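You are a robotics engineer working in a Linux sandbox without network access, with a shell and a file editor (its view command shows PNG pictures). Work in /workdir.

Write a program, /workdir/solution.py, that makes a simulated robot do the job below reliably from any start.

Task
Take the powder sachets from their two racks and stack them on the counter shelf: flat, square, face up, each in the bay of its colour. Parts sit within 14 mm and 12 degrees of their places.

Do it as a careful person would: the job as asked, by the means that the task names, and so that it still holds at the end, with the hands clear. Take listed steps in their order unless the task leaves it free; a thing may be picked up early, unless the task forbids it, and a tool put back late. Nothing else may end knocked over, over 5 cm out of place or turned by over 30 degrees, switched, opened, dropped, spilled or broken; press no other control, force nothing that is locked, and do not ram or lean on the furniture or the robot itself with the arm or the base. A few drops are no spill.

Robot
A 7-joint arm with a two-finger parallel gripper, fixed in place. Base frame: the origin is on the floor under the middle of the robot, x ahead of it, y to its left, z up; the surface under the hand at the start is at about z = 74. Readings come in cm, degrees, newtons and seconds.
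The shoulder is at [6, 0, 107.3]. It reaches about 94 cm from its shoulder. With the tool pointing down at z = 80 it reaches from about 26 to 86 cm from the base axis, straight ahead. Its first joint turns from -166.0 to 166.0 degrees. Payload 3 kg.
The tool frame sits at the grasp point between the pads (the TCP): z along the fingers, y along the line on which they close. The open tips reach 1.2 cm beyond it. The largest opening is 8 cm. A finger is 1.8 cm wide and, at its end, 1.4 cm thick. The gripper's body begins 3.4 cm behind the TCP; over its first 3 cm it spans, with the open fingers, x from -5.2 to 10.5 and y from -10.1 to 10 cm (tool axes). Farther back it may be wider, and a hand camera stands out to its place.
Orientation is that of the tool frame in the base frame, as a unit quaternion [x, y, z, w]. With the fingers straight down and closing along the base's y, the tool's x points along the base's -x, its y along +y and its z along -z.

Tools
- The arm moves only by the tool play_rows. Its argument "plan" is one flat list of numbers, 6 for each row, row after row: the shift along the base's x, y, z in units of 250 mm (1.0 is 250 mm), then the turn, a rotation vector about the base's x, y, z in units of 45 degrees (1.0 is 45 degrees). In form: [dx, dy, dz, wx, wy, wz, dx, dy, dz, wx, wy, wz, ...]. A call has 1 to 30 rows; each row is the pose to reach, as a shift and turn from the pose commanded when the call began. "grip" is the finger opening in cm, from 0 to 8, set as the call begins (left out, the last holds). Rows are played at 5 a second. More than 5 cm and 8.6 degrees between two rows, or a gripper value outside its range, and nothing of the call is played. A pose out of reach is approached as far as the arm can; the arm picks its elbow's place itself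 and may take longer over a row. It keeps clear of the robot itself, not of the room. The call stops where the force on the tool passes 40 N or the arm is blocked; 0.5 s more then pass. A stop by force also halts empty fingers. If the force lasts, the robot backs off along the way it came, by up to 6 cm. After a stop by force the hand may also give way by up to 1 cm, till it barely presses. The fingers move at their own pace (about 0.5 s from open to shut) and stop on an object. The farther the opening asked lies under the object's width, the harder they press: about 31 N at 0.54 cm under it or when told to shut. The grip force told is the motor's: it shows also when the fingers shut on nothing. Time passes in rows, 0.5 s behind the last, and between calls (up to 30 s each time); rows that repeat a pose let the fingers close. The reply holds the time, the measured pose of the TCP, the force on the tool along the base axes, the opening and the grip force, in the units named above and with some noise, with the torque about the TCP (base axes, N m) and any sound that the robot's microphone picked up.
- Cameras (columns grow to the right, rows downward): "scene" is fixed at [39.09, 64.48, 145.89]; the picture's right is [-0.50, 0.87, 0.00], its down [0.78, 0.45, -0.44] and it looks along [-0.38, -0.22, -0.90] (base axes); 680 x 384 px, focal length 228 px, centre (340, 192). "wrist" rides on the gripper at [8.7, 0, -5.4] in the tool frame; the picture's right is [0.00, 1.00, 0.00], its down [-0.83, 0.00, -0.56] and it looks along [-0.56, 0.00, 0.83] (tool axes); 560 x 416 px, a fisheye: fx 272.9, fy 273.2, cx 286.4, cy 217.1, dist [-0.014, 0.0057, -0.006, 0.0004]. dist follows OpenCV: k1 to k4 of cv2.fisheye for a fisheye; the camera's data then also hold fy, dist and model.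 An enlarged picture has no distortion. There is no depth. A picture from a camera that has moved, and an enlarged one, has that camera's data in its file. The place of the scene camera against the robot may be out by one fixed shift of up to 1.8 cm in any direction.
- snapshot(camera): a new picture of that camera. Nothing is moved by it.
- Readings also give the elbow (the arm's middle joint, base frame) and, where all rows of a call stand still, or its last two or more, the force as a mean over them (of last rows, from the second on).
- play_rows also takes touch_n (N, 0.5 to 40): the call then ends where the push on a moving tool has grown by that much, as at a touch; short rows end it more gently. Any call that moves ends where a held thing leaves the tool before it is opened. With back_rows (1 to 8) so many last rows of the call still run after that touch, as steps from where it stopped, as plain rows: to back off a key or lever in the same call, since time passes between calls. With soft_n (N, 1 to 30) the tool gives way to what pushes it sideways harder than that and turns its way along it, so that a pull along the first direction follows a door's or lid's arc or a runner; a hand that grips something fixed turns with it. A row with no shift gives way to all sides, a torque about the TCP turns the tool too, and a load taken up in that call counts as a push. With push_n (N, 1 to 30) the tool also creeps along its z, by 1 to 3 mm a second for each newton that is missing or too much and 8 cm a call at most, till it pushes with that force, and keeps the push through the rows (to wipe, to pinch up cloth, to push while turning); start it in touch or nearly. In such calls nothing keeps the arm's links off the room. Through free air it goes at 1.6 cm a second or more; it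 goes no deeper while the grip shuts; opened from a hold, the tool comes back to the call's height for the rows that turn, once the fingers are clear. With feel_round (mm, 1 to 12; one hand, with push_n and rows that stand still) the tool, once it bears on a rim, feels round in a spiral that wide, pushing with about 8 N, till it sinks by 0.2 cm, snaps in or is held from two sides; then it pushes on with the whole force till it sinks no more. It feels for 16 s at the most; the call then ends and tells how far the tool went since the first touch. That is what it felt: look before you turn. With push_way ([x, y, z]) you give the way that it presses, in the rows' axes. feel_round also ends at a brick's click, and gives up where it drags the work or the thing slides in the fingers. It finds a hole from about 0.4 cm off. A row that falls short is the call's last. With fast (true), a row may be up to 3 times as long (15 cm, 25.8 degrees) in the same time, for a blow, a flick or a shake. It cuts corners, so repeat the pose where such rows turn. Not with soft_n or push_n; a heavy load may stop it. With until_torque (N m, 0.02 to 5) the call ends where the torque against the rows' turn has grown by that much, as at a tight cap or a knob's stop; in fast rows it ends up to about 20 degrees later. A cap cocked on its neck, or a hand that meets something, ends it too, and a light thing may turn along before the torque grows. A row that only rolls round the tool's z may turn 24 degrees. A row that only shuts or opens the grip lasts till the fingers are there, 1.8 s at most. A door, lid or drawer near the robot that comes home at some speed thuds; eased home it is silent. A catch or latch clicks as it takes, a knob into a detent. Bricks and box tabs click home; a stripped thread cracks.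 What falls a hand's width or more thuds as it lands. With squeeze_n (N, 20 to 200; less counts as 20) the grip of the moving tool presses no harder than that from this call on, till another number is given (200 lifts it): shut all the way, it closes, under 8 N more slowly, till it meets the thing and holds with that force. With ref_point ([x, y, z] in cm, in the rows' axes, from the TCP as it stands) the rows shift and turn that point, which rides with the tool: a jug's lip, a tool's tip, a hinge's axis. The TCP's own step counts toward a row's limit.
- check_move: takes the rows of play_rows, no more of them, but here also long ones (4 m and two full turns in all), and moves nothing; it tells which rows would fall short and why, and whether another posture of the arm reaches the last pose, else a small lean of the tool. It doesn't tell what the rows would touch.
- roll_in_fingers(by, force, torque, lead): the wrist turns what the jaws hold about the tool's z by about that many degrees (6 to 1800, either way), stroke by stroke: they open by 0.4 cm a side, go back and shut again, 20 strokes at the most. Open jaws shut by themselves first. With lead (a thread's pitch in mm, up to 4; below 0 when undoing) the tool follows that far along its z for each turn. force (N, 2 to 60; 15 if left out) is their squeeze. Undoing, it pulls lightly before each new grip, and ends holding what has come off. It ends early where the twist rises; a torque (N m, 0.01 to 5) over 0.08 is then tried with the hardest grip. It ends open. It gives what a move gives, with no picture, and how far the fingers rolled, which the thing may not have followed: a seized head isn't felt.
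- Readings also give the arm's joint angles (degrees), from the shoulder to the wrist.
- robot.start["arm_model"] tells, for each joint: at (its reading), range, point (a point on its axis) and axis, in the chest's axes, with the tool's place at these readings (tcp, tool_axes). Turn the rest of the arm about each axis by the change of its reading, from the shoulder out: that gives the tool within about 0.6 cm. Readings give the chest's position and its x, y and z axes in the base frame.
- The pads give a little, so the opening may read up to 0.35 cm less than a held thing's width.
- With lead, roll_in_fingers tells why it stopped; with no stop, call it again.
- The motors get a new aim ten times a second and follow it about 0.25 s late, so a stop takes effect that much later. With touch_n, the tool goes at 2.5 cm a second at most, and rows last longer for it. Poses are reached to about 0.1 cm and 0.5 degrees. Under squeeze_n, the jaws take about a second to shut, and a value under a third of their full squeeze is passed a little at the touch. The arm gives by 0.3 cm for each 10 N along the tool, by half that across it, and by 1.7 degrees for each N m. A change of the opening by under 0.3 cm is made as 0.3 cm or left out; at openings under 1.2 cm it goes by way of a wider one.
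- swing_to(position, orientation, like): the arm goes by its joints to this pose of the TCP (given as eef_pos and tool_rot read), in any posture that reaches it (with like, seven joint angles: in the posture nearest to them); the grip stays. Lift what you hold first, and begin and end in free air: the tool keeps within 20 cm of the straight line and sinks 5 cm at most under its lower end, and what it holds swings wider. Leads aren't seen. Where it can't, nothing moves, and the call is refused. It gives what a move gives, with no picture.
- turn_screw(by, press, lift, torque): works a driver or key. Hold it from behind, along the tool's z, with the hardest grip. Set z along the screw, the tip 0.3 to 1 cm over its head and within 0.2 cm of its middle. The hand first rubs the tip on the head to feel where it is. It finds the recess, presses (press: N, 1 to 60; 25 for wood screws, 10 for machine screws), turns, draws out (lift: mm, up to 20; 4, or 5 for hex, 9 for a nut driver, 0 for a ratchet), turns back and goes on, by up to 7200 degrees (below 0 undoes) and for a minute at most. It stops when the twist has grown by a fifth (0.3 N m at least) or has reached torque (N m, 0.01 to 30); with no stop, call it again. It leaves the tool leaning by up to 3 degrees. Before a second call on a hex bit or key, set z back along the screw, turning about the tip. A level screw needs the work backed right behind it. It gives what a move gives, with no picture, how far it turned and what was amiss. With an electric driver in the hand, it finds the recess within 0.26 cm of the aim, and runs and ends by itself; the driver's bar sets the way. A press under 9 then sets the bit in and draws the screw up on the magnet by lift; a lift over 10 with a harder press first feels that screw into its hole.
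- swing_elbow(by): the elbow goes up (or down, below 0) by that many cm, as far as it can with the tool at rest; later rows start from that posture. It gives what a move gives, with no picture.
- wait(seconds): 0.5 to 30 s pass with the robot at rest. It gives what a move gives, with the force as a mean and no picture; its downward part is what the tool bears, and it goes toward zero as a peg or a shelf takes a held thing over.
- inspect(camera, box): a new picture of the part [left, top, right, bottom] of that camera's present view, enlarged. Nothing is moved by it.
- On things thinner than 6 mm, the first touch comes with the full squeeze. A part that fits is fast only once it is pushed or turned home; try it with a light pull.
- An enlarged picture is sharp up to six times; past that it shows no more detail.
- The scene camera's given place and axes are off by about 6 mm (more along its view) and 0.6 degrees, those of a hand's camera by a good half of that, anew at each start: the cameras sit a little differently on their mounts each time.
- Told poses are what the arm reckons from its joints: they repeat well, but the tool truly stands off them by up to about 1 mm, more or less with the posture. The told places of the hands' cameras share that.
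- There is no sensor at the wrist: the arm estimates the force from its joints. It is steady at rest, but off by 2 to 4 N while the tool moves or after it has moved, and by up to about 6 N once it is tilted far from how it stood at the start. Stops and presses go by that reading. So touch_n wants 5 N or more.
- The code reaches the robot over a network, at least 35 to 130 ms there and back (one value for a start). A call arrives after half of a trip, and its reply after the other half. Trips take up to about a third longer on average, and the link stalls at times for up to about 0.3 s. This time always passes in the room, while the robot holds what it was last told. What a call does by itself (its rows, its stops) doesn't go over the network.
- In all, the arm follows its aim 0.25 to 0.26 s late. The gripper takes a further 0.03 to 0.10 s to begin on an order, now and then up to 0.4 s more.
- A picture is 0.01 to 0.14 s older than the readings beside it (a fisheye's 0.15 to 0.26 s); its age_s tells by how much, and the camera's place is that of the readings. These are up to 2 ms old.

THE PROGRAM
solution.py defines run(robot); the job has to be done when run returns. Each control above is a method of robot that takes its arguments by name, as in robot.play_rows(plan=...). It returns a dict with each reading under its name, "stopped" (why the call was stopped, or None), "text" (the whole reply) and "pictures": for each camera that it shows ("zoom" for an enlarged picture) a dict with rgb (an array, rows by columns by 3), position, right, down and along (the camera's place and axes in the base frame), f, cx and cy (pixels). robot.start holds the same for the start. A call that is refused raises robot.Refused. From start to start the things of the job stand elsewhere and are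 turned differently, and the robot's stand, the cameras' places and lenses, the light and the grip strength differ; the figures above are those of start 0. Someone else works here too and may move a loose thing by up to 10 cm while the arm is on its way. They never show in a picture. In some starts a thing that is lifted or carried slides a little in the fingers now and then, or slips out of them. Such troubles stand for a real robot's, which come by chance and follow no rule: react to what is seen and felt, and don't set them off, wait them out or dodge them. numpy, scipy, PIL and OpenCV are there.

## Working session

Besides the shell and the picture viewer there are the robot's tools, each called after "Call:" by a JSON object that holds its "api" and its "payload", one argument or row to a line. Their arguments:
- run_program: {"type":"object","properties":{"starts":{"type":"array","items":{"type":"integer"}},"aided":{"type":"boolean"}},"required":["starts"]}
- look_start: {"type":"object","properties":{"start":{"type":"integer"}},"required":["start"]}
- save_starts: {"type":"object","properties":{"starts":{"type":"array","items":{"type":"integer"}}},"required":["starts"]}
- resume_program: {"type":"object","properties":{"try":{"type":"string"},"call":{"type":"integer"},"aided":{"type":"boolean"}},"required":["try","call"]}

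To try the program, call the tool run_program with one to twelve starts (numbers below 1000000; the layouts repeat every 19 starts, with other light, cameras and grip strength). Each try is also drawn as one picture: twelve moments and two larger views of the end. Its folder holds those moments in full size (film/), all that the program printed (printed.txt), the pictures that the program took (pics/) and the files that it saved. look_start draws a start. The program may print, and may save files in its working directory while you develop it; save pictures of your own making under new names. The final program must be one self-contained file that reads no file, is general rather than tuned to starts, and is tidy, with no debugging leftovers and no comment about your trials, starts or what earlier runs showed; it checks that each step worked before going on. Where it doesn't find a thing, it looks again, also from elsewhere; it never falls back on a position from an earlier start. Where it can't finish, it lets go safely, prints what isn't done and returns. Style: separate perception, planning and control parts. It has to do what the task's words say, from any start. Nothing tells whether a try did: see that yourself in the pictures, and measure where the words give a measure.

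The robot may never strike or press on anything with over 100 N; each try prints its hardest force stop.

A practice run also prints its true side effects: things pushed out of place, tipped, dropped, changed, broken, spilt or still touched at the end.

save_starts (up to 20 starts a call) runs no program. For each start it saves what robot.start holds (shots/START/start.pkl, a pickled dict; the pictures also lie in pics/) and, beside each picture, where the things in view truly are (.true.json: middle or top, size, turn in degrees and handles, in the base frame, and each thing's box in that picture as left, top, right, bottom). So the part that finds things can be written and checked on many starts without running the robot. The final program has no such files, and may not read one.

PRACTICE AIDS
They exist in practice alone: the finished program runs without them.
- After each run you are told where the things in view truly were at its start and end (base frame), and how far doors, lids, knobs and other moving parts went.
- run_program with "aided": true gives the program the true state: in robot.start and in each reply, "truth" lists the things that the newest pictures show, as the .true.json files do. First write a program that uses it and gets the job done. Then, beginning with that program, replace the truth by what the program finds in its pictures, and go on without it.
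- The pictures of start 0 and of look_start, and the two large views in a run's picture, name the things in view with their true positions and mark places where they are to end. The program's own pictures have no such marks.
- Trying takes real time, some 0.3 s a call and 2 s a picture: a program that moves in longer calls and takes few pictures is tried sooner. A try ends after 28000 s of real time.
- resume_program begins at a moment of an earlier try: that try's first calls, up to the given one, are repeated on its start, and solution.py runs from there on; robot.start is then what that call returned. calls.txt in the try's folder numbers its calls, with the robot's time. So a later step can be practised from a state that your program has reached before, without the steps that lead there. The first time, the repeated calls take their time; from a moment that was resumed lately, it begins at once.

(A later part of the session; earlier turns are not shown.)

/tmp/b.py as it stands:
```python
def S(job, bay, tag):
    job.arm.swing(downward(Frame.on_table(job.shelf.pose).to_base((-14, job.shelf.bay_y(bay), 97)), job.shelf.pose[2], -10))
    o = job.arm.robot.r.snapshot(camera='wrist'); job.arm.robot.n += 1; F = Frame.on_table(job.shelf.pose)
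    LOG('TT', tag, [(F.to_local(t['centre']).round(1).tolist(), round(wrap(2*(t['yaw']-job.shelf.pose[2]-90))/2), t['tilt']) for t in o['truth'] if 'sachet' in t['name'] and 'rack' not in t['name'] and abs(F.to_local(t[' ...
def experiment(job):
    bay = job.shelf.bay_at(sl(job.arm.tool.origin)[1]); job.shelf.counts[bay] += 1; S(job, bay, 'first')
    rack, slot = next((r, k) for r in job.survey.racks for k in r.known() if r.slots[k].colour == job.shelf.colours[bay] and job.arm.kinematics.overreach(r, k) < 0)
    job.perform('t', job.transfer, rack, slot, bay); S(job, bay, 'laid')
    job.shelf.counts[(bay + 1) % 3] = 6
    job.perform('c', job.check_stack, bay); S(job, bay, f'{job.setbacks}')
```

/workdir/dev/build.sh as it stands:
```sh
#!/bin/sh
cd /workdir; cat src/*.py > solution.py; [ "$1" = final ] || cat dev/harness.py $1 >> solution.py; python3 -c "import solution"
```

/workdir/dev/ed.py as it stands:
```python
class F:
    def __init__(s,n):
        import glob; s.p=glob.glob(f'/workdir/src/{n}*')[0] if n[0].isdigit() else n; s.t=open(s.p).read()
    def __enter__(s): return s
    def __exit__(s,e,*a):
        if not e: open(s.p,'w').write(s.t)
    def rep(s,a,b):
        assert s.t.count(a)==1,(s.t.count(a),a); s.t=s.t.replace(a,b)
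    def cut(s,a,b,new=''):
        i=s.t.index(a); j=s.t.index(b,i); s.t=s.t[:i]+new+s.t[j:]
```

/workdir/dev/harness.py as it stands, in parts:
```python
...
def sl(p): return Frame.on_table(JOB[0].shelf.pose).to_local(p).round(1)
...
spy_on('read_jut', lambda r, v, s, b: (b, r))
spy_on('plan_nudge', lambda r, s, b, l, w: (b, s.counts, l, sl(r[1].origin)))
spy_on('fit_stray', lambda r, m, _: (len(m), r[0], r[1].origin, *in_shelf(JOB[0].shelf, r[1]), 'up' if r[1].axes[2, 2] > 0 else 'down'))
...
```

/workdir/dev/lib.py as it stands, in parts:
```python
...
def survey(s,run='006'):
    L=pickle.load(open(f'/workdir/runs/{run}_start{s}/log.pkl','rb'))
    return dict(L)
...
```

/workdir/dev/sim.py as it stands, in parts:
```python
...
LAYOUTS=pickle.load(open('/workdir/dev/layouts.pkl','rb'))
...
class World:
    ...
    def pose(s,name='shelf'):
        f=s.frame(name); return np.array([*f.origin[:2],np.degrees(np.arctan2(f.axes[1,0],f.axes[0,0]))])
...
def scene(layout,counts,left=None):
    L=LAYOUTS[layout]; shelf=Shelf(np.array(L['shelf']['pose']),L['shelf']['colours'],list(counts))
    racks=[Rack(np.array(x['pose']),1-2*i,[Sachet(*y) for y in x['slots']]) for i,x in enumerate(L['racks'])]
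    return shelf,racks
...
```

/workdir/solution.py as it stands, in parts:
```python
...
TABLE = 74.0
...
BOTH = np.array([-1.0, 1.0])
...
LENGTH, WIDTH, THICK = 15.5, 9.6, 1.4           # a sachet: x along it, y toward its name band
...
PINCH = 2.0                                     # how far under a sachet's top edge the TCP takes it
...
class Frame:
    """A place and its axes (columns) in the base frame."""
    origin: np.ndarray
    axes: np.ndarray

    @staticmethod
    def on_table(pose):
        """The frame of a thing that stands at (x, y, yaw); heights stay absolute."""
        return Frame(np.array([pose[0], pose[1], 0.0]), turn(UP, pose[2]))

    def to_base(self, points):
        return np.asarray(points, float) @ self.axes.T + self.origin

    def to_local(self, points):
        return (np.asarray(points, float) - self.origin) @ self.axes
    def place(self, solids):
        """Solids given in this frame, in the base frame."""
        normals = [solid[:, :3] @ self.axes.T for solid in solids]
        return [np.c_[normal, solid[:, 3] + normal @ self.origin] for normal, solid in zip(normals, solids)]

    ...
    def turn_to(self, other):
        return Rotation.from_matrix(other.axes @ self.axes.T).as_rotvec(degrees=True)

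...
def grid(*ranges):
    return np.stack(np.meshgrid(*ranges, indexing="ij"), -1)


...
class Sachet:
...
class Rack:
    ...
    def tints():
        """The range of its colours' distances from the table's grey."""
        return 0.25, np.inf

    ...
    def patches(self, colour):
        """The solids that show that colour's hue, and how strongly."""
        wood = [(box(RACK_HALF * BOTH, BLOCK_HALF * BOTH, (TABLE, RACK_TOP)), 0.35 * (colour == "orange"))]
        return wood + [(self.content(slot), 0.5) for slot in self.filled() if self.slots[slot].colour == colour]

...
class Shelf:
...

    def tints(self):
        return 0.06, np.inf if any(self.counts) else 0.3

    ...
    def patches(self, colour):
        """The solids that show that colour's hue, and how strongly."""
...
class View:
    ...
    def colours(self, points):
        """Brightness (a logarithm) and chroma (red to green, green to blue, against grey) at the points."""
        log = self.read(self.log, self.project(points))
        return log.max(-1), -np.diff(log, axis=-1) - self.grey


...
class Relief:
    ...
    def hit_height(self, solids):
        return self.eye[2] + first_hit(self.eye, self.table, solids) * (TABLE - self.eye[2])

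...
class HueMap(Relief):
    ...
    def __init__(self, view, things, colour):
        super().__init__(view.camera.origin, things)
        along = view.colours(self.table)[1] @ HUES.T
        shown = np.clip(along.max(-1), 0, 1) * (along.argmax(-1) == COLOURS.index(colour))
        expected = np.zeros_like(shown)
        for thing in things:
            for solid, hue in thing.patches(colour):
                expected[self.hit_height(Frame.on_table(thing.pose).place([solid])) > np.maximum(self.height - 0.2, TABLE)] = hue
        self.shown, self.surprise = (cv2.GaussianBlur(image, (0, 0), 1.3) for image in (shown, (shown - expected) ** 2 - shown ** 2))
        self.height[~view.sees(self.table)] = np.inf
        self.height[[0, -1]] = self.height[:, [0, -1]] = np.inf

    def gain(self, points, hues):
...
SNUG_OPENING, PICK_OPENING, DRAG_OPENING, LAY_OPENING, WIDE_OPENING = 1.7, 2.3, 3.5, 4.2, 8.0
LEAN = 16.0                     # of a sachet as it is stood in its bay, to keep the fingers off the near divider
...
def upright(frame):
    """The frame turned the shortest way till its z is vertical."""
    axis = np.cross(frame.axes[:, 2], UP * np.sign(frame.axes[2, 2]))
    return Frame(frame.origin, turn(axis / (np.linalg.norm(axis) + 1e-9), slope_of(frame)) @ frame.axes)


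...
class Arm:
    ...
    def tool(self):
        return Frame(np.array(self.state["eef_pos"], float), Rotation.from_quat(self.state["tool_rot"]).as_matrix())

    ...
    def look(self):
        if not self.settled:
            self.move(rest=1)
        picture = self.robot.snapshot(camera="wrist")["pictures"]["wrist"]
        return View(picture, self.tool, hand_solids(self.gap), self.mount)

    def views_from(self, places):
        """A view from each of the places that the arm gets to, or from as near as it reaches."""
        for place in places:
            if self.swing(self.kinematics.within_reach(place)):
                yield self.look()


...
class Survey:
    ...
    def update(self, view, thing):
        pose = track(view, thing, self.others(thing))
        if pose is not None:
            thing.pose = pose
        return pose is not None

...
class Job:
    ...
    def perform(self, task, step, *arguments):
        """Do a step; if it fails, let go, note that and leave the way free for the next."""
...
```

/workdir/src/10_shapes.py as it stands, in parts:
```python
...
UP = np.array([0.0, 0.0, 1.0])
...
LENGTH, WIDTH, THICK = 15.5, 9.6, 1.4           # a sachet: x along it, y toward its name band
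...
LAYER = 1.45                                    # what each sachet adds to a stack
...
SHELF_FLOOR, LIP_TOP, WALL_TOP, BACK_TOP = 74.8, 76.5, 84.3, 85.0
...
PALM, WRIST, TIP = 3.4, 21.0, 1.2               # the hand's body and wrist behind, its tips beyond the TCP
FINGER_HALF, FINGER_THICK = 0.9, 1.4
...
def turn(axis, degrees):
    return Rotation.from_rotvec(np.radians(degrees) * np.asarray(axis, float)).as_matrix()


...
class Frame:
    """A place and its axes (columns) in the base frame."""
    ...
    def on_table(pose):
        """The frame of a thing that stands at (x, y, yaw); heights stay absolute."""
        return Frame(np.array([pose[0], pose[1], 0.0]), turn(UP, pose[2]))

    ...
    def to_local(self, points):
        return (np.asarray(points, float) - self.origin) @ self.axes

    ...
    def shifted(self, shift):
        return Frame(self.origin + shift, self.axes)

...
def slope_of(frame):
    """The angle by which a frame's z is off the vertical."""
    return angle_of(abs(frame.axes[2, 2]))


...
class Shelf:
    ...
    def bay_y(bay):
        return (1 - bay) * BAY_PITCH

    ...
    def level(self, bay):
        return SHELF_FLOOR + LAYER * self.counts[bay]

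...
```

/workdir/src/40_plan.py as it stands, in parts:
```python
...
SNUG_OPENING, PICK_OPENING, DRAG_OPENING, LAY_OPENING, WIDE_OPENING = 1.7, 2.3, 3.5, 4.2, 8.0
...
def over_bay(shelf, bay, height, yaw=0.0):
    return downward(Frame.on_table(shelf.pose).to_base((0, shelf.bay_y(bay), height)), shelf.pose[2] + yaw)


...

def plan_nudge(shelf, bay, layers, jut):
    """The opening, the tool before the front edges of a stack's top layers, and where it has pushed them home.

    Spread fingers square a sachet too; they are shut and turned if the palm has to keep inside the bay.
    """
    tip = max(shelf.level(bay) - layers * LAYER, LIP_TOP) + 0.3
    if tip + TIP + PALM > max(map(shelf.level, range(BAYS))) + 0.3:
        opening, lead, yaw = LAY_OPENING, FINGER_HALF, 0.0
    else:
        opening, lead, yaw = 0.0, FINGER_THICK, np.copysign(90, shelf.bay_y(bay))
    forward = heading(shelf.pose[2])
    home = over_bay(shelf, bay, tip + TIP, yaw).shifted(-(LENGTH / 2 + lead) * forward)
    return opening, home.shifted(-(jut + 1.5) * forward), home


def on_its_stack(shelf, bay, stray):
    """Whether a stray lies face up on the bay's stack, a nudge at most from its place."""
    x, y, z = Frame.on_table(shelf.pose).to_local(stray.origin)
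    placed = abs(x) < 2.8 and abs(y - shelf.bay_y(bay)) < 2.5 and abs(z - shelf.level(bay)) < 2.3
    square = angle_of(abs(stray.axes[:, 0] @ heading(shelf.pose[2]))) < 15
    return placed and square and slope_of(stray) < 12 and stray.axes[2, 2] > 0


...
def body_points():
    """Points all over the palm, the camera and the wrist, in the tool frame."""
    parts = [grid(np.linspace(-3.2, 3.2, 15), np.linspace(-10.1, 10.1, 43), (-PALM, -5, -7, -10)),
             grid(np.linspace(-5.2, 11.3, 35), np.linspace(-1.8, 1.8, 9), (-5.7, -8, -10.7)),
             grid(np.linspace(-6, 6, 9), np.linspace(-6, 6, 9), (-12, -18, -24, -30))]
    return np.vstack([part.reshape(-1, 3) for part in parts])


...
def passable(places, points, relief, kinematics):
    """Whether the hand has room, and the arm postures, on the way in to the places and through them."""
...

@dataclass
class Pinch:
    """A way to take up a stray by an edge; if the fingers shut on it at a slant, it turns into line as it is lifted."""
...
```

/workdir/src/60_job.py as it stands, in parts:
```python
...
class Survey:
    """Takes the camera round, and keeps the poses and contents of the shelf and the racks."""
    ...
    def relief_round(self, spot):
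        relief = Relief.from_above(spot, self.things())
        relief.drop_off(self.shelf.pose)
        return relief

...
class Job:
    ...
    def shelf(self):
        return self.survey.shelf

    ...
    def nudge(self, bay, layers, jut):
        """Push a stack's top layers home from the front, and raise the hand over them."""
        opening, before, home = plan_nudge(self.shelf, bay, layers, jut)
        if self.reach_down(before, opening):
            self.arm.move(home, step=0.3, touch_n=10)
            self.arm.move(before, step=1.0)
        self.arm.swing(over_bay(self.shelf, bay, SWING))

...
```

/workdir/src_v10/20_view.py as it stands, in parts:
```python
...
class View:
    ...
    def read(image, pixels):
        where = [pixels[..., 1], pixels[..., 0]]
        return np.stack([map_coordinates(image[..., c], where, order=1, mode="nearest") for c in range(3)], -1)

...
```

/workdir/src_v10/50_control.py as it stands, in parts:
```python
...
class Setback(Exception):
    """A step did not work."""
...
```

```bash
cd /workdir && tail -22 $(ls -d runs/*_start* | tail -1)/out.txt | cut -c1-200
```

```text
   #318 swing 686.7 [35.24, 10.05, 99.5] F [-2.2, -1.9, 0.0] g 4.16 0.1 q [20, -39, -1, 166, 0, 52, -71] 
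   #319 play_ 693.3 [32.99, 9.16, 84.93] F [0.1, 0.0, -0.3] g 0.0 18.7 q [62, -20, -58, 174, -46, 23, -41] 
   #320 play_ 694.8 [32.73, 9.03, 83.03] F [-1.0, -2.1, 0.1] g 0.0 18.7 q [68, -13, -64, 174, -45, 16, -41] 
   #321 play_ 696.4 [32.68, 9.07, 81.95] F [-0.3, -1.0, 0.4] g 0.0 18.9 q [76, -8, -71, 174, -42, 12, -43]  out of reach, approached as far as the arm can: row 5 (row 5: the arm would meet the robot's
   #322 play_ 698.0 [35.36, 9.99, 95.0] F [-0.7, -1.2, 0.8] g 0.0 18.8 q [61, -44, -50, 167, -41, 54, -41] 
   #323 swing 700.3 [46.74, 9.09, 99.46] F [-0.3, -0.6, -0.7] g 0.0 18.7 q [12, -16, 0, 149, 0, 48, 13] 
   #325 pic
best_fit the shelf 0.621 [46.71  9.06 -0.07] [-0.02 -0.    0.04]
read_jut 1 3.0
plan_nudge 1 [3, 4, 6] 3 [-13.6  -0.   78. ]
   #326 swing 704.2 [35.37, 9.89, 99.51] F [0.2, -0.7, 0.4] g 0.0 18.7 q [19, -38, 0, 166, -1, 52, -71] 
   #327 play_ 710.8 [33.38, 9.15, 84.94] F [1.2, -1.5, -1.0] g 0.0 18.6 q [59, -18, -54, 174, -41, 22, -44] 
   #328 play_ 712.2 [33.1, 9.03, 83.02] F [0.8, -1.1, 0.3] g 0.0 18.2 q [68, -12, -63, 174, -42, 15, -44] 
   #329 play_ 714.3 [33.07, 9.03, 81.36] F [0.2, -1.2, 0.1] g 0.0 19.1 q [86, -5, -79, 174, -36, 9, -48]  out of reach, approached as far as the arm can: row 7 (row 7: the arm would meet the robot's b
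   #330 play_ 715.9 [35.42, 9.84, 95.02] F [0.8, -1.2, -1.2] g 0.0 18.4 q [62, -45, -51, 167, -43, 54, -40] 
   #331 swing 718.2 [46.68, 9.06, 99.54] F [0.2, -0.7, 0.5] g 0.0 18.5 q [12, -16, 1, 149, 0, 48, 13] 
   #333 pic
best_fit the shelf 0.598 [46.71  9.07 -0.16] [-0.01  0.01 -0.09]
read_jut 1 3.0
!! SETBACK a sachet juts out of it
   #334 play_ 721.0 [46.69, 9.06, 99.51] F [0.9, -1.5, -0.3] g 2.29 0.0 q [12, -16, 1, 149, 0, 48, 13] 
TT {'c': Setback('a sachet juts out of it')} [([-3.6, 0.7, 78.4], 0, 0), ([-0.5, -0.6, 77.0], 0, 0), ([0.3, -0.7, 79.9], 0, 0)]
```

```bash
cd /workdir && export OMP_NUM_THREADS=1 OPENBLAS_NUM_THREADS=1; cat > /tmp/e.py <<'EOF'
exec(open('dev/ed.py').read())
with F('40') as f:
    f.cut('def plan_nudge(','def on_its_stack(','')
    f.rep('''@dataclass
class Pinch:''','''def plan_nudge(shelf, bay, layers, jut, relief, kinematics):
    """The opening, the tool before the front edges of a stack's top layers, and where it has pushed them home; or None.

    Spread fingers square a sachet too; they are shut and turned if the palm has to keep inside the bay.
    """
    forward, left, _ = turn(UP, shelf.pose[2]).T
    hands = (LAY_OPENING, FINGER_HALF, 0.0), (0.0, FINGER_THICK, np.copysign(90, shelf.bay_y(bay)))
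    for layer, (opening, lead, yaw), lean in product(range(layers, 0, -1), hands, (0, 5, 10, 15)):
        over = over_bay(shelf, bay, max(shelf.level(bay) - layer * LAYER, LIP_TOP) + 0.4 + TIP, yaw)
        home = Frame(over.origin - (LENGTH / 2 + lead) * forward, turn(left, lean) @ over.axes)
        before = home.shifted(-(jut + 1.5) * forward)
        if passable([before, home], body_points(), relief, kinematics):
            return opening, before, home
    return None


@dataclass
class Pinch:''')
with F('60') as f:
    f.rep('''        opening, before, home = plan_nudge(self.shelf, bay, layers, jut)
''','''        plan = plan_nudge(self.shelf, bay, layers, jut, self.survey.relief_round(self.shelf.pose), self.arm.kinematics)
        if not plan:
            raise Setback("a sachet is out of its place, and the hand has no room to push it home")
        opening, before, home = plan
''')
with F('dev/harness.py') as f:
    f.rep("lambda r, s, b, l, w: (b, s.counts, l, sl(r[1].origin)))","lambda r, s, b, l, *a: (b, s.counts, l, r and (r[0], sl(r[1].origin), slope_of(r[1]))))")
EOF
python3 /tmp/e.py; cat > dev/w4.py <<'EOF'
exec(open('/workdir/dev/sim.py').read())
for lay in LAYOUTS:
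    out=[]
    for bay in range(3):
      for c,o,l,j in ((2,6,1,2.5),(4,4,1,2.5),(6,6,1,2.5),(4,6,3,3.5),(4,3,3,3.5)):
        cs=[o]*3; cs[bay]=c; shelf,racks=scene(lay,cs); s=Survey(None); s.shelf,s.racks=shelf,racks
        r=plan_nudge(shelf,bay,l,j,s.relief_round(shelf.pose),KIN)
        out.append('  -  ' if not r else f"{'TU'[r[0]>0]}{slope_of(r[1]):2.0f}d{(shelf.level(bay)-r[1].origin[2]+TIP+.4)/LAYER:.0f}")
      out.append('|')
    print(f'{lay:2}',Frame.on_table(shelf.pose).to_local((6,0,0)).round(0)[:2],*out,flush=True)
EOF
timeout 550 python3 dev/w4.py
```

```text
10 [-58.  -8.] T 0d1 T 0d1 U 0d1 T 0d3 T 0d3 | T 0d1 U 0d1 U 0d1 T 0d3 U 0d3 | T 0d1 U 0d1 U 0d1 T 0d3 U 0d3 |
11 [-52.  17.] T 0d1 U 0d1 U 0d1 T 0d3 U 0d3 | T 0d1 U 0d1 U 0d1 T 0d3 U 0d3 | T 0d1 U 0d1 U 0d1 T 0d3 U 0d3 |
 4 [-46.  -4.] T 0d1 U 0d1 U 0d1 T 0d3 U 0d3 | T 5d1 U 0d1 U 0d1 T 5d2 U 5d3 | T 0d1 T 0d1 U 0d1 T 5d2 T 5d2 |
 6 [-48.   7.] T 0d1 U 0d1 U 0d1 T 0d3 U 0d3 | T 0d1 U 0d1 U 0d1 T 0d3 U 0d3 | T 0d1 U 0d1 U 0d1 T 0d3 U 0d3 |
 8 [-52.  -3.] T 0d1 U 0d1 U 0d1 T 0d3 U 0d3 | T 0d1 U 0d1 U 0d1 T 0d3 U 0d3 | T 0d1 U 0d1 U 0d1 T 0d3 U 0d3 |
 9 [-63.  -8.] T 0d1 U 0d1 U 0d1 T 0d3 U 0d3 | T 0d1 U 0d1 U 0d1 T 0d3 U 0d3 | T 0d1 U 0d1 U 0d1 T 0d3 U 0d3 |
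 0 [-53.   7.] T 0d1 U 0d1 U 0d1 T 0d3 U 0d3 | T 0d1 U 0d1 U 0d1 T 0d3 U 0d3 | T 0d1 T 0d1 U 0d1 T 0d3 T 0d3 |
12 [-41.  -9.] T 0d1 U 0d1 U 0d1 T 0d3 U 0d3 |   -   U10d1 U 0d1 T15d1 U15d2 |   -   U15d1 U 5d1   -   U15d2 |
14 [-52.   2.] T 0d1 U 0d1 U 0d1 T 0d3 U 0d3 | T 0d1 U 0d1 U 0d1 T 0d3 U 0d3 | T 0d1 U 0d1 U 0d1 T 0d3 U 0d3 |
16 [-52.   2.] T 0d1 T 0d1 U 0d1 T 0d3 T 0d3 | T 0d1 U 0d1 U 0d1 T 0d3 U 0d3 | T 0d1 U 0d1 U 0d1 T 0d3 U 0d3 |
13 [-57.  -8.] T 0d1 U 0d1 U 0d1 T 0d3 U 0d3 | T 0d1 U 0d1 U 0d1 T 0d3 U 0d3 | T 0d1 U 0d1 U 0d1 T 0d3 U 0d3 |
 3 [-47.  -8.] T 0d1 T 0d1 U 0d1 T 0d3 T 0d3 | T 0d1 U 0d1 U 0d1 T 0d3 U 0d3 | T 0d1 U 0d1 U 0d1 T 0d3 U 0d3 |
17 [-48.   2.] T 0d1 U 0d1 U 0d1 T 0d3 U 0d3 | T 0d1 U 0d1 U 0d1 T 0d3 U 0d3 | T 0d1 T 0d1 U 0d1 T 0d3 T 0d3 |
 1 [-47.  -8.] T 0d1 T 0d1 U 0d1 T 0d3 T 0d3 | T 0d1 U 0d1 U 0d1 T 0d3 U 0d3 | T 0d1 U 0d1 U 0d1 T 0d3 U 0d3 |
18 [-53.   2.] T 0d1 U 0d1 U 0d1 T 0d3 U 0d3 | T 0d1 U 0d1 U 0d1 T 0d3 U 0d3 | T 0d1 U 0d1 U 0d1 T 0d3 U 0d3 |
15 [-52.  -3.] T 0d1 T 0d1 U 0d1 T 0d3 T 0d3 | T 0d1 U 0d1 U 0d1 T 0d3 U 0d3 | T 0d1 U 0d1 U 0d1 T 0d3 U 0d3 |
 2 [-52.   7.] T 0d1 U 0d1 U 0d1 T 0d3 U 0d3 | T 0d1 U 0d1 U 0d1 T 0d3 U 0d3 | T 0d1 U 0d1 U 0d1 T 0d3 U 0d3 |
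 7 [-57.   2.] T 0d1 U 0d1 U 0d1 T 0d3 U 0d3 | T 0d1 U 0d1 U 0d1 T 0d3 U 0d3 | T 0d1 U 0d1 U 0d1 T 0d3 U 0d3 |
 5 [-62.  -3.] T 0d1 U 0d1 U 0d1 T 0d3 U 0d3 | T 0d1 U 0d1 U 0d1 T 0d3 U 0d3 | T 0d1 U 0d1 U 0d1 T 0d3 U 0d3 |
```

```bash
cd /workdir && sed -i '/counts\[(bay + 1) % 3\] = 6/d' /tmp/b.py && python3 dev/mkres.py 064_start12 293 /tmp/b.py
```

```text
(no output)
```

Call:
{"api": "resume_program", "payload": {
  "try": "064_start12",
  "call": 293,
  "aided": true
}}

```text
start 12: the program ran to its end; ended at 709 s after 36 calls; force stops 0; side effects: none; picture: runs/068_start12/film.png
truly, at the start (base frame, cm): washing powder sachet middle [33.6, 45.4, 79.3], turned 0.0 degrees; washing powder sachet middle [37.0, 44.6, 79.3], turned 0.0 degrees; washing powder sachet middle [40.4, 43.8, 79.3], turned 0.0 degrees; washing powder sachet middle [43.9, 43.1, 79.3], turned 0.0 degrees; washing powder sachet middle [47.3, 42.3, 79.3], turned 0.0 degrees; washing powder sachet middle [50.7, 41.5, 79.3], turned 0.0 degrees; washing powder sachet middle [54.1, 40.7, 79.3], turned 0.0 degrees; washing powder sachet middle [57.5, 39.9, 79.3], turned 0.0 degrees; washing powder sachet middle [60.9, 39.1, 79.3], turned 0.0 degrees; washing powder sachet middle [33.8, -23.3, 79.3], turned -90.0 degrees; washing powder sachet middle [37.3, -23.4, 79.3], turned -90.0 degrees; washing powder sachet middle [40.8, -23.5, 79.3], turned -90.0 degrees; washing powder sachet middle [44.3, -23.7, 79.3], turned -90.0 degrees; washing powder sachet middle [47.8, -23.8, 79.3], turned -90.0 degrees; washing powder sachet middle [51.3, -23.9, 79.3], turned -90.0 degrees; washing powder sachet middle [54.8, -24.0, 79.3], turned -90.0 degrees
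truly, at the end (base frame, cm): washing powder sachet middle [47.5, 20.9, 78.4], turned -91.0 degrees; washing powder sachet middle [46.6, 9.8, 78.4], turned -90.0 degrees; washing powder sachet middle [40.4, 43.8, 79.3], turned -88.0 degrees; washing powder sachet middle [46.2, 8.5, 77.0], turned -90.0 degrees; washing powder sachet middle [46.5, 20.3, 77.0], turned -91.0 degrees; washing powder sachet middle [50.7, 41.5, 79.3], turned -88.0 degrees; washing powder sachet middle [57.5, 39.9, 79.3], turned -88.0 degrees; washing powder sachet middle [40.6, -3.9, 78.4], turned -87.0 degrees; washing powder sachet middle [37.3, -23.4, 79.3], turned -172.0 degrees; washing powder sachet middle [47.6, 8.3, 79.9], turned -90.0 degrees; washing powder sachet middle [44.3, -23.7, 79.3], turned -172.0 degrees; washing powder sachet middle [46.6, -3.6, 77.0], turned -90.0 degrees; washing powder sachet middle [51.3, -23.9, 79.3], turned -172.0 degrees; washing powder sachet middle [47.0, -3.4, 75.5], turned -90.0 degrees; washing powder sachet middle [58.3, -24.2, 79.3], turned -172.0 degrees; washing powder sachet middle [61.8, -24.3, 79.3], turned -172.0 degrees
```

```bash
cd /workdir && tail -22 $(ls -d runs/*_start* | tail -1)/out.txt | cut -c1-200
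```

```text
   #315 swing 682.6 [46.65, 9.09, 99.49] F [-0.1, -1.3, -0.3] g 4.16 0.0 q [12, -17, 0, 149, 0, 48, 13] 
   #317 pic
best_fit the shelf 0.65 [46.75  9.08 -0.08] [0.03 0.01 0.02]
read_jut 1 3.5
plan_nudge 1 [3, 4, 2] 3 (4.2, array([-13.7,   0. ,  79.3]), np.float64(15.000000000000018))
   #318 swing 686.3 [34.38, 9.11, 99.49] F [0.2, -0.9, 0.2] g 4.16 0.0 q [17, -31, -1, 159, 4, 66, 14] 
   #319 play_ 692.9 [34.43, 9.08, 84.65] F [1.0, -1.0, 1.3] g 4.16 0.1 q [18, -6, -2, 164, 7, 37, 10] 
   #321 play_ 697.7 [33.06, 9.12, 79.25] F [-0.4, -0.3, 1.3] g 4.16 0.0 q [19, 5, 0, 166, 12, 24, 7] 
   #322 play_ 701.7 [38.16, 9.05, 79.37] F [-1.2, -0.7, 1.8] g 4.16 0.1 q [17, 9, -2, 157, 9, 28, 7] 
   #323 play_ 703.6 [33.03, 9.09, 79.3] F [0.3, -1.0, -0.2] g 4.16 0.0 q [18, 5, 0, 166, 12, 24, 7] 
   #324 play_ 705.5 [33.03, 9.16, 95.02] F [1.9, 0.1, -0.6] g 4.16 0.0 q [16, -28, 0, 164, 5, 58, 14] 
   #325 swing 706.8 [46.78, 9.1, 99.49] F [-0.3, -2.4, -0.3] g 4.16 0.0 q [13, -16, 0, 149, 0, 48, 13] 
   #327 pic
      T owder sachet [46.6, 9.8, 78.4] -90.0 0 [77.7, 79.1]
      T owder sachet [47.6, 8.3, 79.9] -90.0 0 [79.1, 80.6]
best_fit the shelf 0.72 [46.75  9.09 -0.15] [-0.    0.01 -0.06]
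read_jut 1 0.0
   #328 pic
best_fit the shelf 0.713 [46.74  9.09 -0.16] [-0.    0.   -0.01]
match_band 1 4 79.15 0.848 [ 0.9 -0.5  0. ]
match_band 1 4 82.05 0.706 [ 0.6 -0.9  0. ]
TT {} [([-0.1, 0.7, 78.4], 0, 0), ([-0.5, -0.6, 77.0], 0, 0), ([0.9, -0.8, 79.9], 0, 0)]
```

```bash
cd /workdir && dev/build.sh final && awk 'length>120{print FILENAME": "FNR": "length": "$0}' src/*.py; python3 - <<'EOF'
import ast,re,collections
t=open('/workdir/solution.py').read(); T=ast.parse(t)
defs=set()
for n in ast.walk(T):
    if isinstance(n,(ast.FunctionDef,ast.ClassDef)): defs.add(n.name)
    if isinstance(n,ast.Name) and isinstance(n.ctx,ast.Store): defs.add(n.id)
    if isinstance(n,ast.Attribute) and isinstance(n.ctx,ast.Store): defs.add(n.attr)
    if isinstance(n,ast.alias): defs.add(n.asname or n.name)
used=collections.Counter()
for n in ast.walk(T):
    if isinstance(n,ast.Name) and isinstance(n.ctx,ast.Load): used[n.id]+=1
    if isinstance(n,ast.Attribute) and isinstance(n.ctx,ast.Load): used[n.attr]+=1
print('unused',sorted(d for d in defs if not used[d]))
for f in ast.walk(T):
    if isinstance(f,ast.FunctionDef):
        L={n.id for n in ast.walk(f) if isinstance(n,ast.Name) and isinstance(n.ctx,ast.Load)}
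        S={n.id for n in ast.walk(f) if isinstance(n,ast.Name) and isinstance(n.ctx,ast.Store)}|{a.arg for a in f.args.args}
        if S-L-{'_','self'}: print(f.name,S-L-{'_','self'})
EOF
grep -n -B3 -A3 "^# ====" solution.py | cut -c1-60 | head -70; grep -n "bay_at" src/*
```

```text
src/35_stray.py: 47: 129:                 expected[self.hit_height(Frame.on_table(thing.pose).place([solid])) > np.maximum(self.height - 0.2, TABLE)] = hue
src/35_stray.py: 48: 133:         self.shown, self.surprise = (cv2.GaussianBlur(image, (0, 0), 1.3) for image in (shown, (shown - expected) ** 2 - shown ** 2))
src/35_stray.py: 55: 123:         return (self.surprise[cells] + hues * (2 * self.shown[cells] - hues)) * (points[..., 2] > self.height[cells] - 0.3)
src/35_stray.py: 60: 124:     points = grid(np.linspace(-1, 1, 33)[1::2] * LENGTH / 2, np.linspace(-1, 1, 21)[1::2] * WIDTH / 2, [0.0]).reshape(-1, 3)
src/40_plan.py: 73: 122:             error = np.append((goal.origin - tool.origin) / 30, Rotation.from_matrix(goal.axes @ tool.axes.T).as_rotvec())
src/40_plan.py: 147: 152:         return Frame(self.bay.to_base((0, y, z)), turn(self.bay.axes[:, 0], -LEAN) @ turn(UP, np.interp(lift, (0, 3.5), (0, self.skew))) @ self.upright)
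src/40_plan.py: 199: 124:     return (slot, Sachet(colour, int(np.sign(facing)), y)) if sunk and abs(facing) > 0.95 and not rack.slots[slot] else None
src/40_plan.py: 282: 129:         for depth, slack, side, offset in product((PINCH, 1.2, 0.3), (4.0, 2.5), BOTH, np.linspace(-1, 1, 9) * (edge / 2 - 1.2)):
src/40_plan.py: 290: 125:             cost = (rise + 4 * heave) / 20 + abs(offset) / 2 + 2 / (depth + 0.2) + 4 * (1 + inward[2]) + 5 / slack + span / 6
src/50_control.py: 51: 125:             count = int(max(np.linalg.norm(goal.origin - last.origin) / step, np.linalg.norm(last.turn_to(goal)) / spin)) + 1
src/60_job.py: 94: 129:         view = next((view for view in chain([self.arm.look()], self.arm.views_from(lookouts)) if self.update(view, thing)), None)
src/60_job.py: 345: 122:         """Shut the fingers on a stray's edge, gently till it has turned into line; lift it, and turn the hand upright."""
src/60_job.py: 373: 122:         """Take up a stray as its place allows; gives the hold on it, or None if it was only dragged to a better place."""
src/60_job.py: 434: 121:         """Bring the sachets to their bays, the shortest ways first: one that falls on a stack is then easy to get at."""
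src/60_job.py: 440: 127:                 self.perform(f"the {shelf.colours[bay]} sachet from slot {slot + 1} of {rack}", self.transfer, rack, slot, bay)
src/60_job.py: 460: 125:         lines = [f"{task}: {setback}" for task, setback in self.setbacks.items() if missing or not isinstance(setback, Lost)]
unused ['_', '__str__', 'bay_at', 'run']
patches {'colour'}
16-from scipy.optimize import least_squares
17-from scipy.spatial.transform import Rotation
18-
19:# =======================================================
20-# Shapes
21:# =======================================================
22-
23-TABLE = 74.0
24-UP = np.array([0.0, 0.0, 1.0])
--
307-
308-
309-
310:# ======================================================
311-# Perception
312:# ======================================================
313-
314-SURE = 0.55     # the support from which a fitted pose i
315-
--
777-    return scores[best], Frame(centres[best], turns[best
778-
779-
780:# ======================================================
781-# Planning
782:# ======================================================
783-
784-REACH = 78.5                    # from the shoulder's ax
785-NEAREST = 31.0                  # that the raised wrist 
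--
1126-    return best
1127-
1128-
1129:# =====================================================
1130-# Control
1131:# =====================================================
1132-
1133-class Setback(Exception):
1134-    """A step did not work."""
--
1223-                yield self.look()
1224-
1225-
1226:# =====================================================
1227-# The job
1228:# =====================================================
1229-
1230-ATTEMPTS = 6        # at each step
1231-NUDGES = 2          # at a sachet that is out of its pl
src/10_shapes.py:195:    def bay_at(y):
```

```bash
cd /workdir && cat > /tmp/e.py <<'EOF'
exec(open('dev/ed.py').read())
with F('10') as f:
    f.cut('    @staticmethod\n    def bay_at','    def tints(self)')
    f.t=f.t.rstrip('\n')+'\n\n\n'
with F('35') as f:
    f.rep('''            for solid, hue in thing.patches(colour):
                expected[self.hit_height(Frame.on_table(thing.pose).place([solid])) > np.maximum(self.height - 0.2, TABLE)] = hue
        self.shown, self.surprise = (cv2.GaussianBlur(image, (0, 0), 1.3) for image in (shown, (shown - expected) ** 2 - shown ** 2))
''','''            for solid, hue in thing.patches(colour):
                height = self.hit_height(Frame.on_table(thing.pose).place([solid]))
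                expected[height > np.maximum(self.height - 0.2, TABLE)] = hue
        self.shown = cv2.GaussianBlur(shown, (0, 0), 1.3)
        self.surprise = cv2.GaussianBlur((shown - expected) ** 2 - shown ** 2, (0, 0), 1.3)
''')
    f.rep('''        return (self.surprise[cells] + hues * (2 * self.shown[cells] - hues)) * (points[..., 2] > self.height[cells] - 0.3)
''','''        visible = points[..., 2] > self.height[cells] - 0.3
        return visible * (self.surprise[cells] + hues * (2 * self.shown[cells] - hues))
''')
    f.rep('''    points = grid(np.linspace(-1, 1, 33)[1::2] * LENGTH / 2, np.linspace(-1, 1, 21)[1::2] * WIDTH / 2, [0.0]).reshape(-1, 3)
''','''    points = grid(np.arange(-7.5, 8) * LENGTH / 16, np.arange(-4.5, 5) * WIDTH / 10, [0.0]).reshape(-1, 3)
''')
with F('40') as f:
    f.rep('''            error = np.append((goal.origin - tool.origin) / 30, Rotation.from_matrix(goal.axes @ tool.axes.T).as_rotvec())
''','''            error = np.append((goal.origin - tool.origin) / 30, np.radians(tool.turn_to(goal)))
''')
    f.rep('''        return Frame(self.bay.to_base((0, y, z)), turn(self.bay.axes[:, 0], -LEAN) @ turn(UP, np.interp(lift, (0, 3.5), (0, self.skew))) @ self.upright)
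''','''        skew = turn(UP, np.interp(lift, (0, 3.5), (0, self.skew)))
        return Frame(self.bay.to_base((0, y, z)), turn(self.bay.axes[:, 0], -LEAN) @ skew @ self.upright)
''')
    f.rep('''    return (slot, Sachet(colour, int(np.sign(facing)), y)) if sunk and abs(facing) > 0.95 and not rack.slots[slot] else None
''','''    if sunk and abs(facing) > 0.95 and not rack.slots[slot]:
        return slot, Sachet(colour, int(np.sign(facing)), y)
    return None
''')
    f.rep('''        for depth, slack, side, offset in product((PINCH, 1.2, 0.3), (4.0, 2.5), BOTH, np.linspace(-1, 1, 9) * (edge / 2 - 1.2)):
''','''        offsets = np.linspace(-1, 1, 9) * (edge / 2 - 1.2)
        for depth, slack, side, offset in product((PINCH, 1.2, 0.3), (4.0, 2.5), BOTH, offsets):
''')
    f.rep('''            cost = (rise + 4 * heave) / 20 + abs(offset) / 2 + 2 / (depth + 0.2) + 4 * (1 + inward[2]) + 5 / slack + span / 6
            yield Pinch(hold, Frame(place, axes), min(opening, WIDE_OPENING), cost)
''','''            way_cost = (rise + 4 * heave) / 20 + 4 * (1 + inward[2]) + 5 / slack
            hold_cost = abs(offset) / 2 + 2 / (depth + 0.2) + span / 6
            yield Pinch(hold, Frame(place, axes), min(opening, WIDE_OPENING), way_cost + hold_cost)
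''')
with F('50') as f:
    f.rep('''            count = int(max(np.linalg.norm(goal.origin - last.origin) / step, np.linalg.norm(last.turn_to(goal)) / spin)) + 1
''','''            shift, angle = np.linalg.norm([goal.origin - last.origin, last.turn_to(goal)], axis=1)
            count = int(max(shift / step, angle / spin)) + 1
''')
with F('60') as f:
    f.rep('''        view = next((view for view in chain([self.arm.look()], self.arm.views_from(lookouts)) if self.update(view, thing)), None)
''','''        views = chain([self.arm.look()], self.arm.views_from(lookouts))
        view = next((view for view in views if self.update(view, thing)), None)
''')
    f.rep('''"""Shut the fingers on a stray's edge, gently till it has turned into line; lift it, and turn the hand upright."""''',
          '''"""Shut on a stray's edge, gently till it has turned into line; lift it, and turn the hand upright."""''')
    f.rep('''"""Take up a stray as its place allows; gives the hold on it, or None if it was only dragged to a better place."""''',
          '''"""Take up a stray as its place allows; gives the hold on it, or None if it was only dragged."""''')
    f.rep('''"""Bring the sachets to their bays, the shortest ways first: one that falls on a stack is then easy to get at."""''',
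          '''"""Bring the sachets to their bays: the shortest ways first, so that the long ones lead over high stacks."""''')
    f.rep('''                self.perform(f"the {shelf.colours[bay]} sachet from slot {slot + 1} of {rack}", self.transfer, rack, slot, bay)
''','''                task = f"the {shelf.colours[bay]} sachet from slot {slot + 1} of {rack}"
                self.perform(task, self.transfer, rack, slot, bay)
''')
    f.rep('''        lines = [f"{task}: {setback}" for task, setback in self.setbacks.items() if missing or not isinstance(setback, Lost)]
''','''        lines = [f"{task}: {why}" for task, why in self.setbacks.items() if missing or not isinstance(why, Lost)]
''')
EOF
python3 /tmp/e.py; sed -i 's/^spy_on(.in_slot/Shelf.bay_at = staticmethod(lambda y: int(np.clip(np.rint(1 - y \/ BAY_PITCH), 0, BAYS - 1)))\n&/' dev/harness.py; echo 'Shelf.bay_at = staticmethod(lambda y: int(np.clip(np.rint(1 - y / BAY_PITCH), 0, BAYS - 1)))' >> dev/lib.py; dev/build.sh final; awk 'length>120{print FILENAME": "FNR": "length": "$0}' src/*.py; sed -n '/^def pinches/,/^def plan_pinch/p' solution.py; dev/build.sh; cp -r src src_v11
```

```text
def pinches(stray):
    """Ways to take a stray by one of its edges, whether there is room for them or not.

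    The top edge of a leaning one may be met with a fingertip only: as the fingers shut, they heave it up between them.
    """
    normal = stray.axes[:, 2] * np.sign(stray.axes[2, 2])
    for (axis, span, edge), sign, heave, rise in product(((0, LENGTH, WIDTH), (1, WIDTH, LENGTH)), BOTH, HEAVES, RISES):
        out = sign * stray.axes[:, axis]
        along = np.cross(out, normal)
        inward, upper = -turn(along, heave + rise) @ out, turn(along, heave + rise) @ normal
        if inward[2] > -0.6 or upper[2] < -0.1 or heave and out[2] < 0.45:
            continue
        heaved = span * (turn(along, heave) @ out - out)
        offsets = np.linspace(-1, 1, 9) * (edge / 2 - 1.2)
        for depth, slack, side, offset in product((PINCH, 1.2, 0.3), (4.0, 2.5), BOTH, offsets):
            slant = (depth + TIP) * np.tan(np.radians(rise))
            opening = slant + slack + 2 * heaved @ upper
            if opening > WIDE_OPENING + 1 or depth + TIP + heaved @ inward < (1.6 if rise > 40 else 0.5):
                continue
            axes = np.c_[side * np.cross(upper, inward), side * upper, inward]
            place = stray.origin + span / 2 * out + heaved - offset * axes[:, 0] + depth * inward + slant / 2 * upper
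            hold = Hold(np.sign(stray.axes[:, 2] @ normal) * side, span, depth, offset, doubt=1.0)
            way_cost = (rise + 4 * heave) / 20 + 4 * (1 + inward[2]) + 5 / slack
            hold_cost = abs(offset) / 2 + 2 / (depth + 0.2) + span / 6
            yield Pinch(hold, Frame(place, axes), min(opening, WIDE_OPENING), way_cost + hold_cost)


def plan_pinch(stray, relief, kinematics, tried=()):
```

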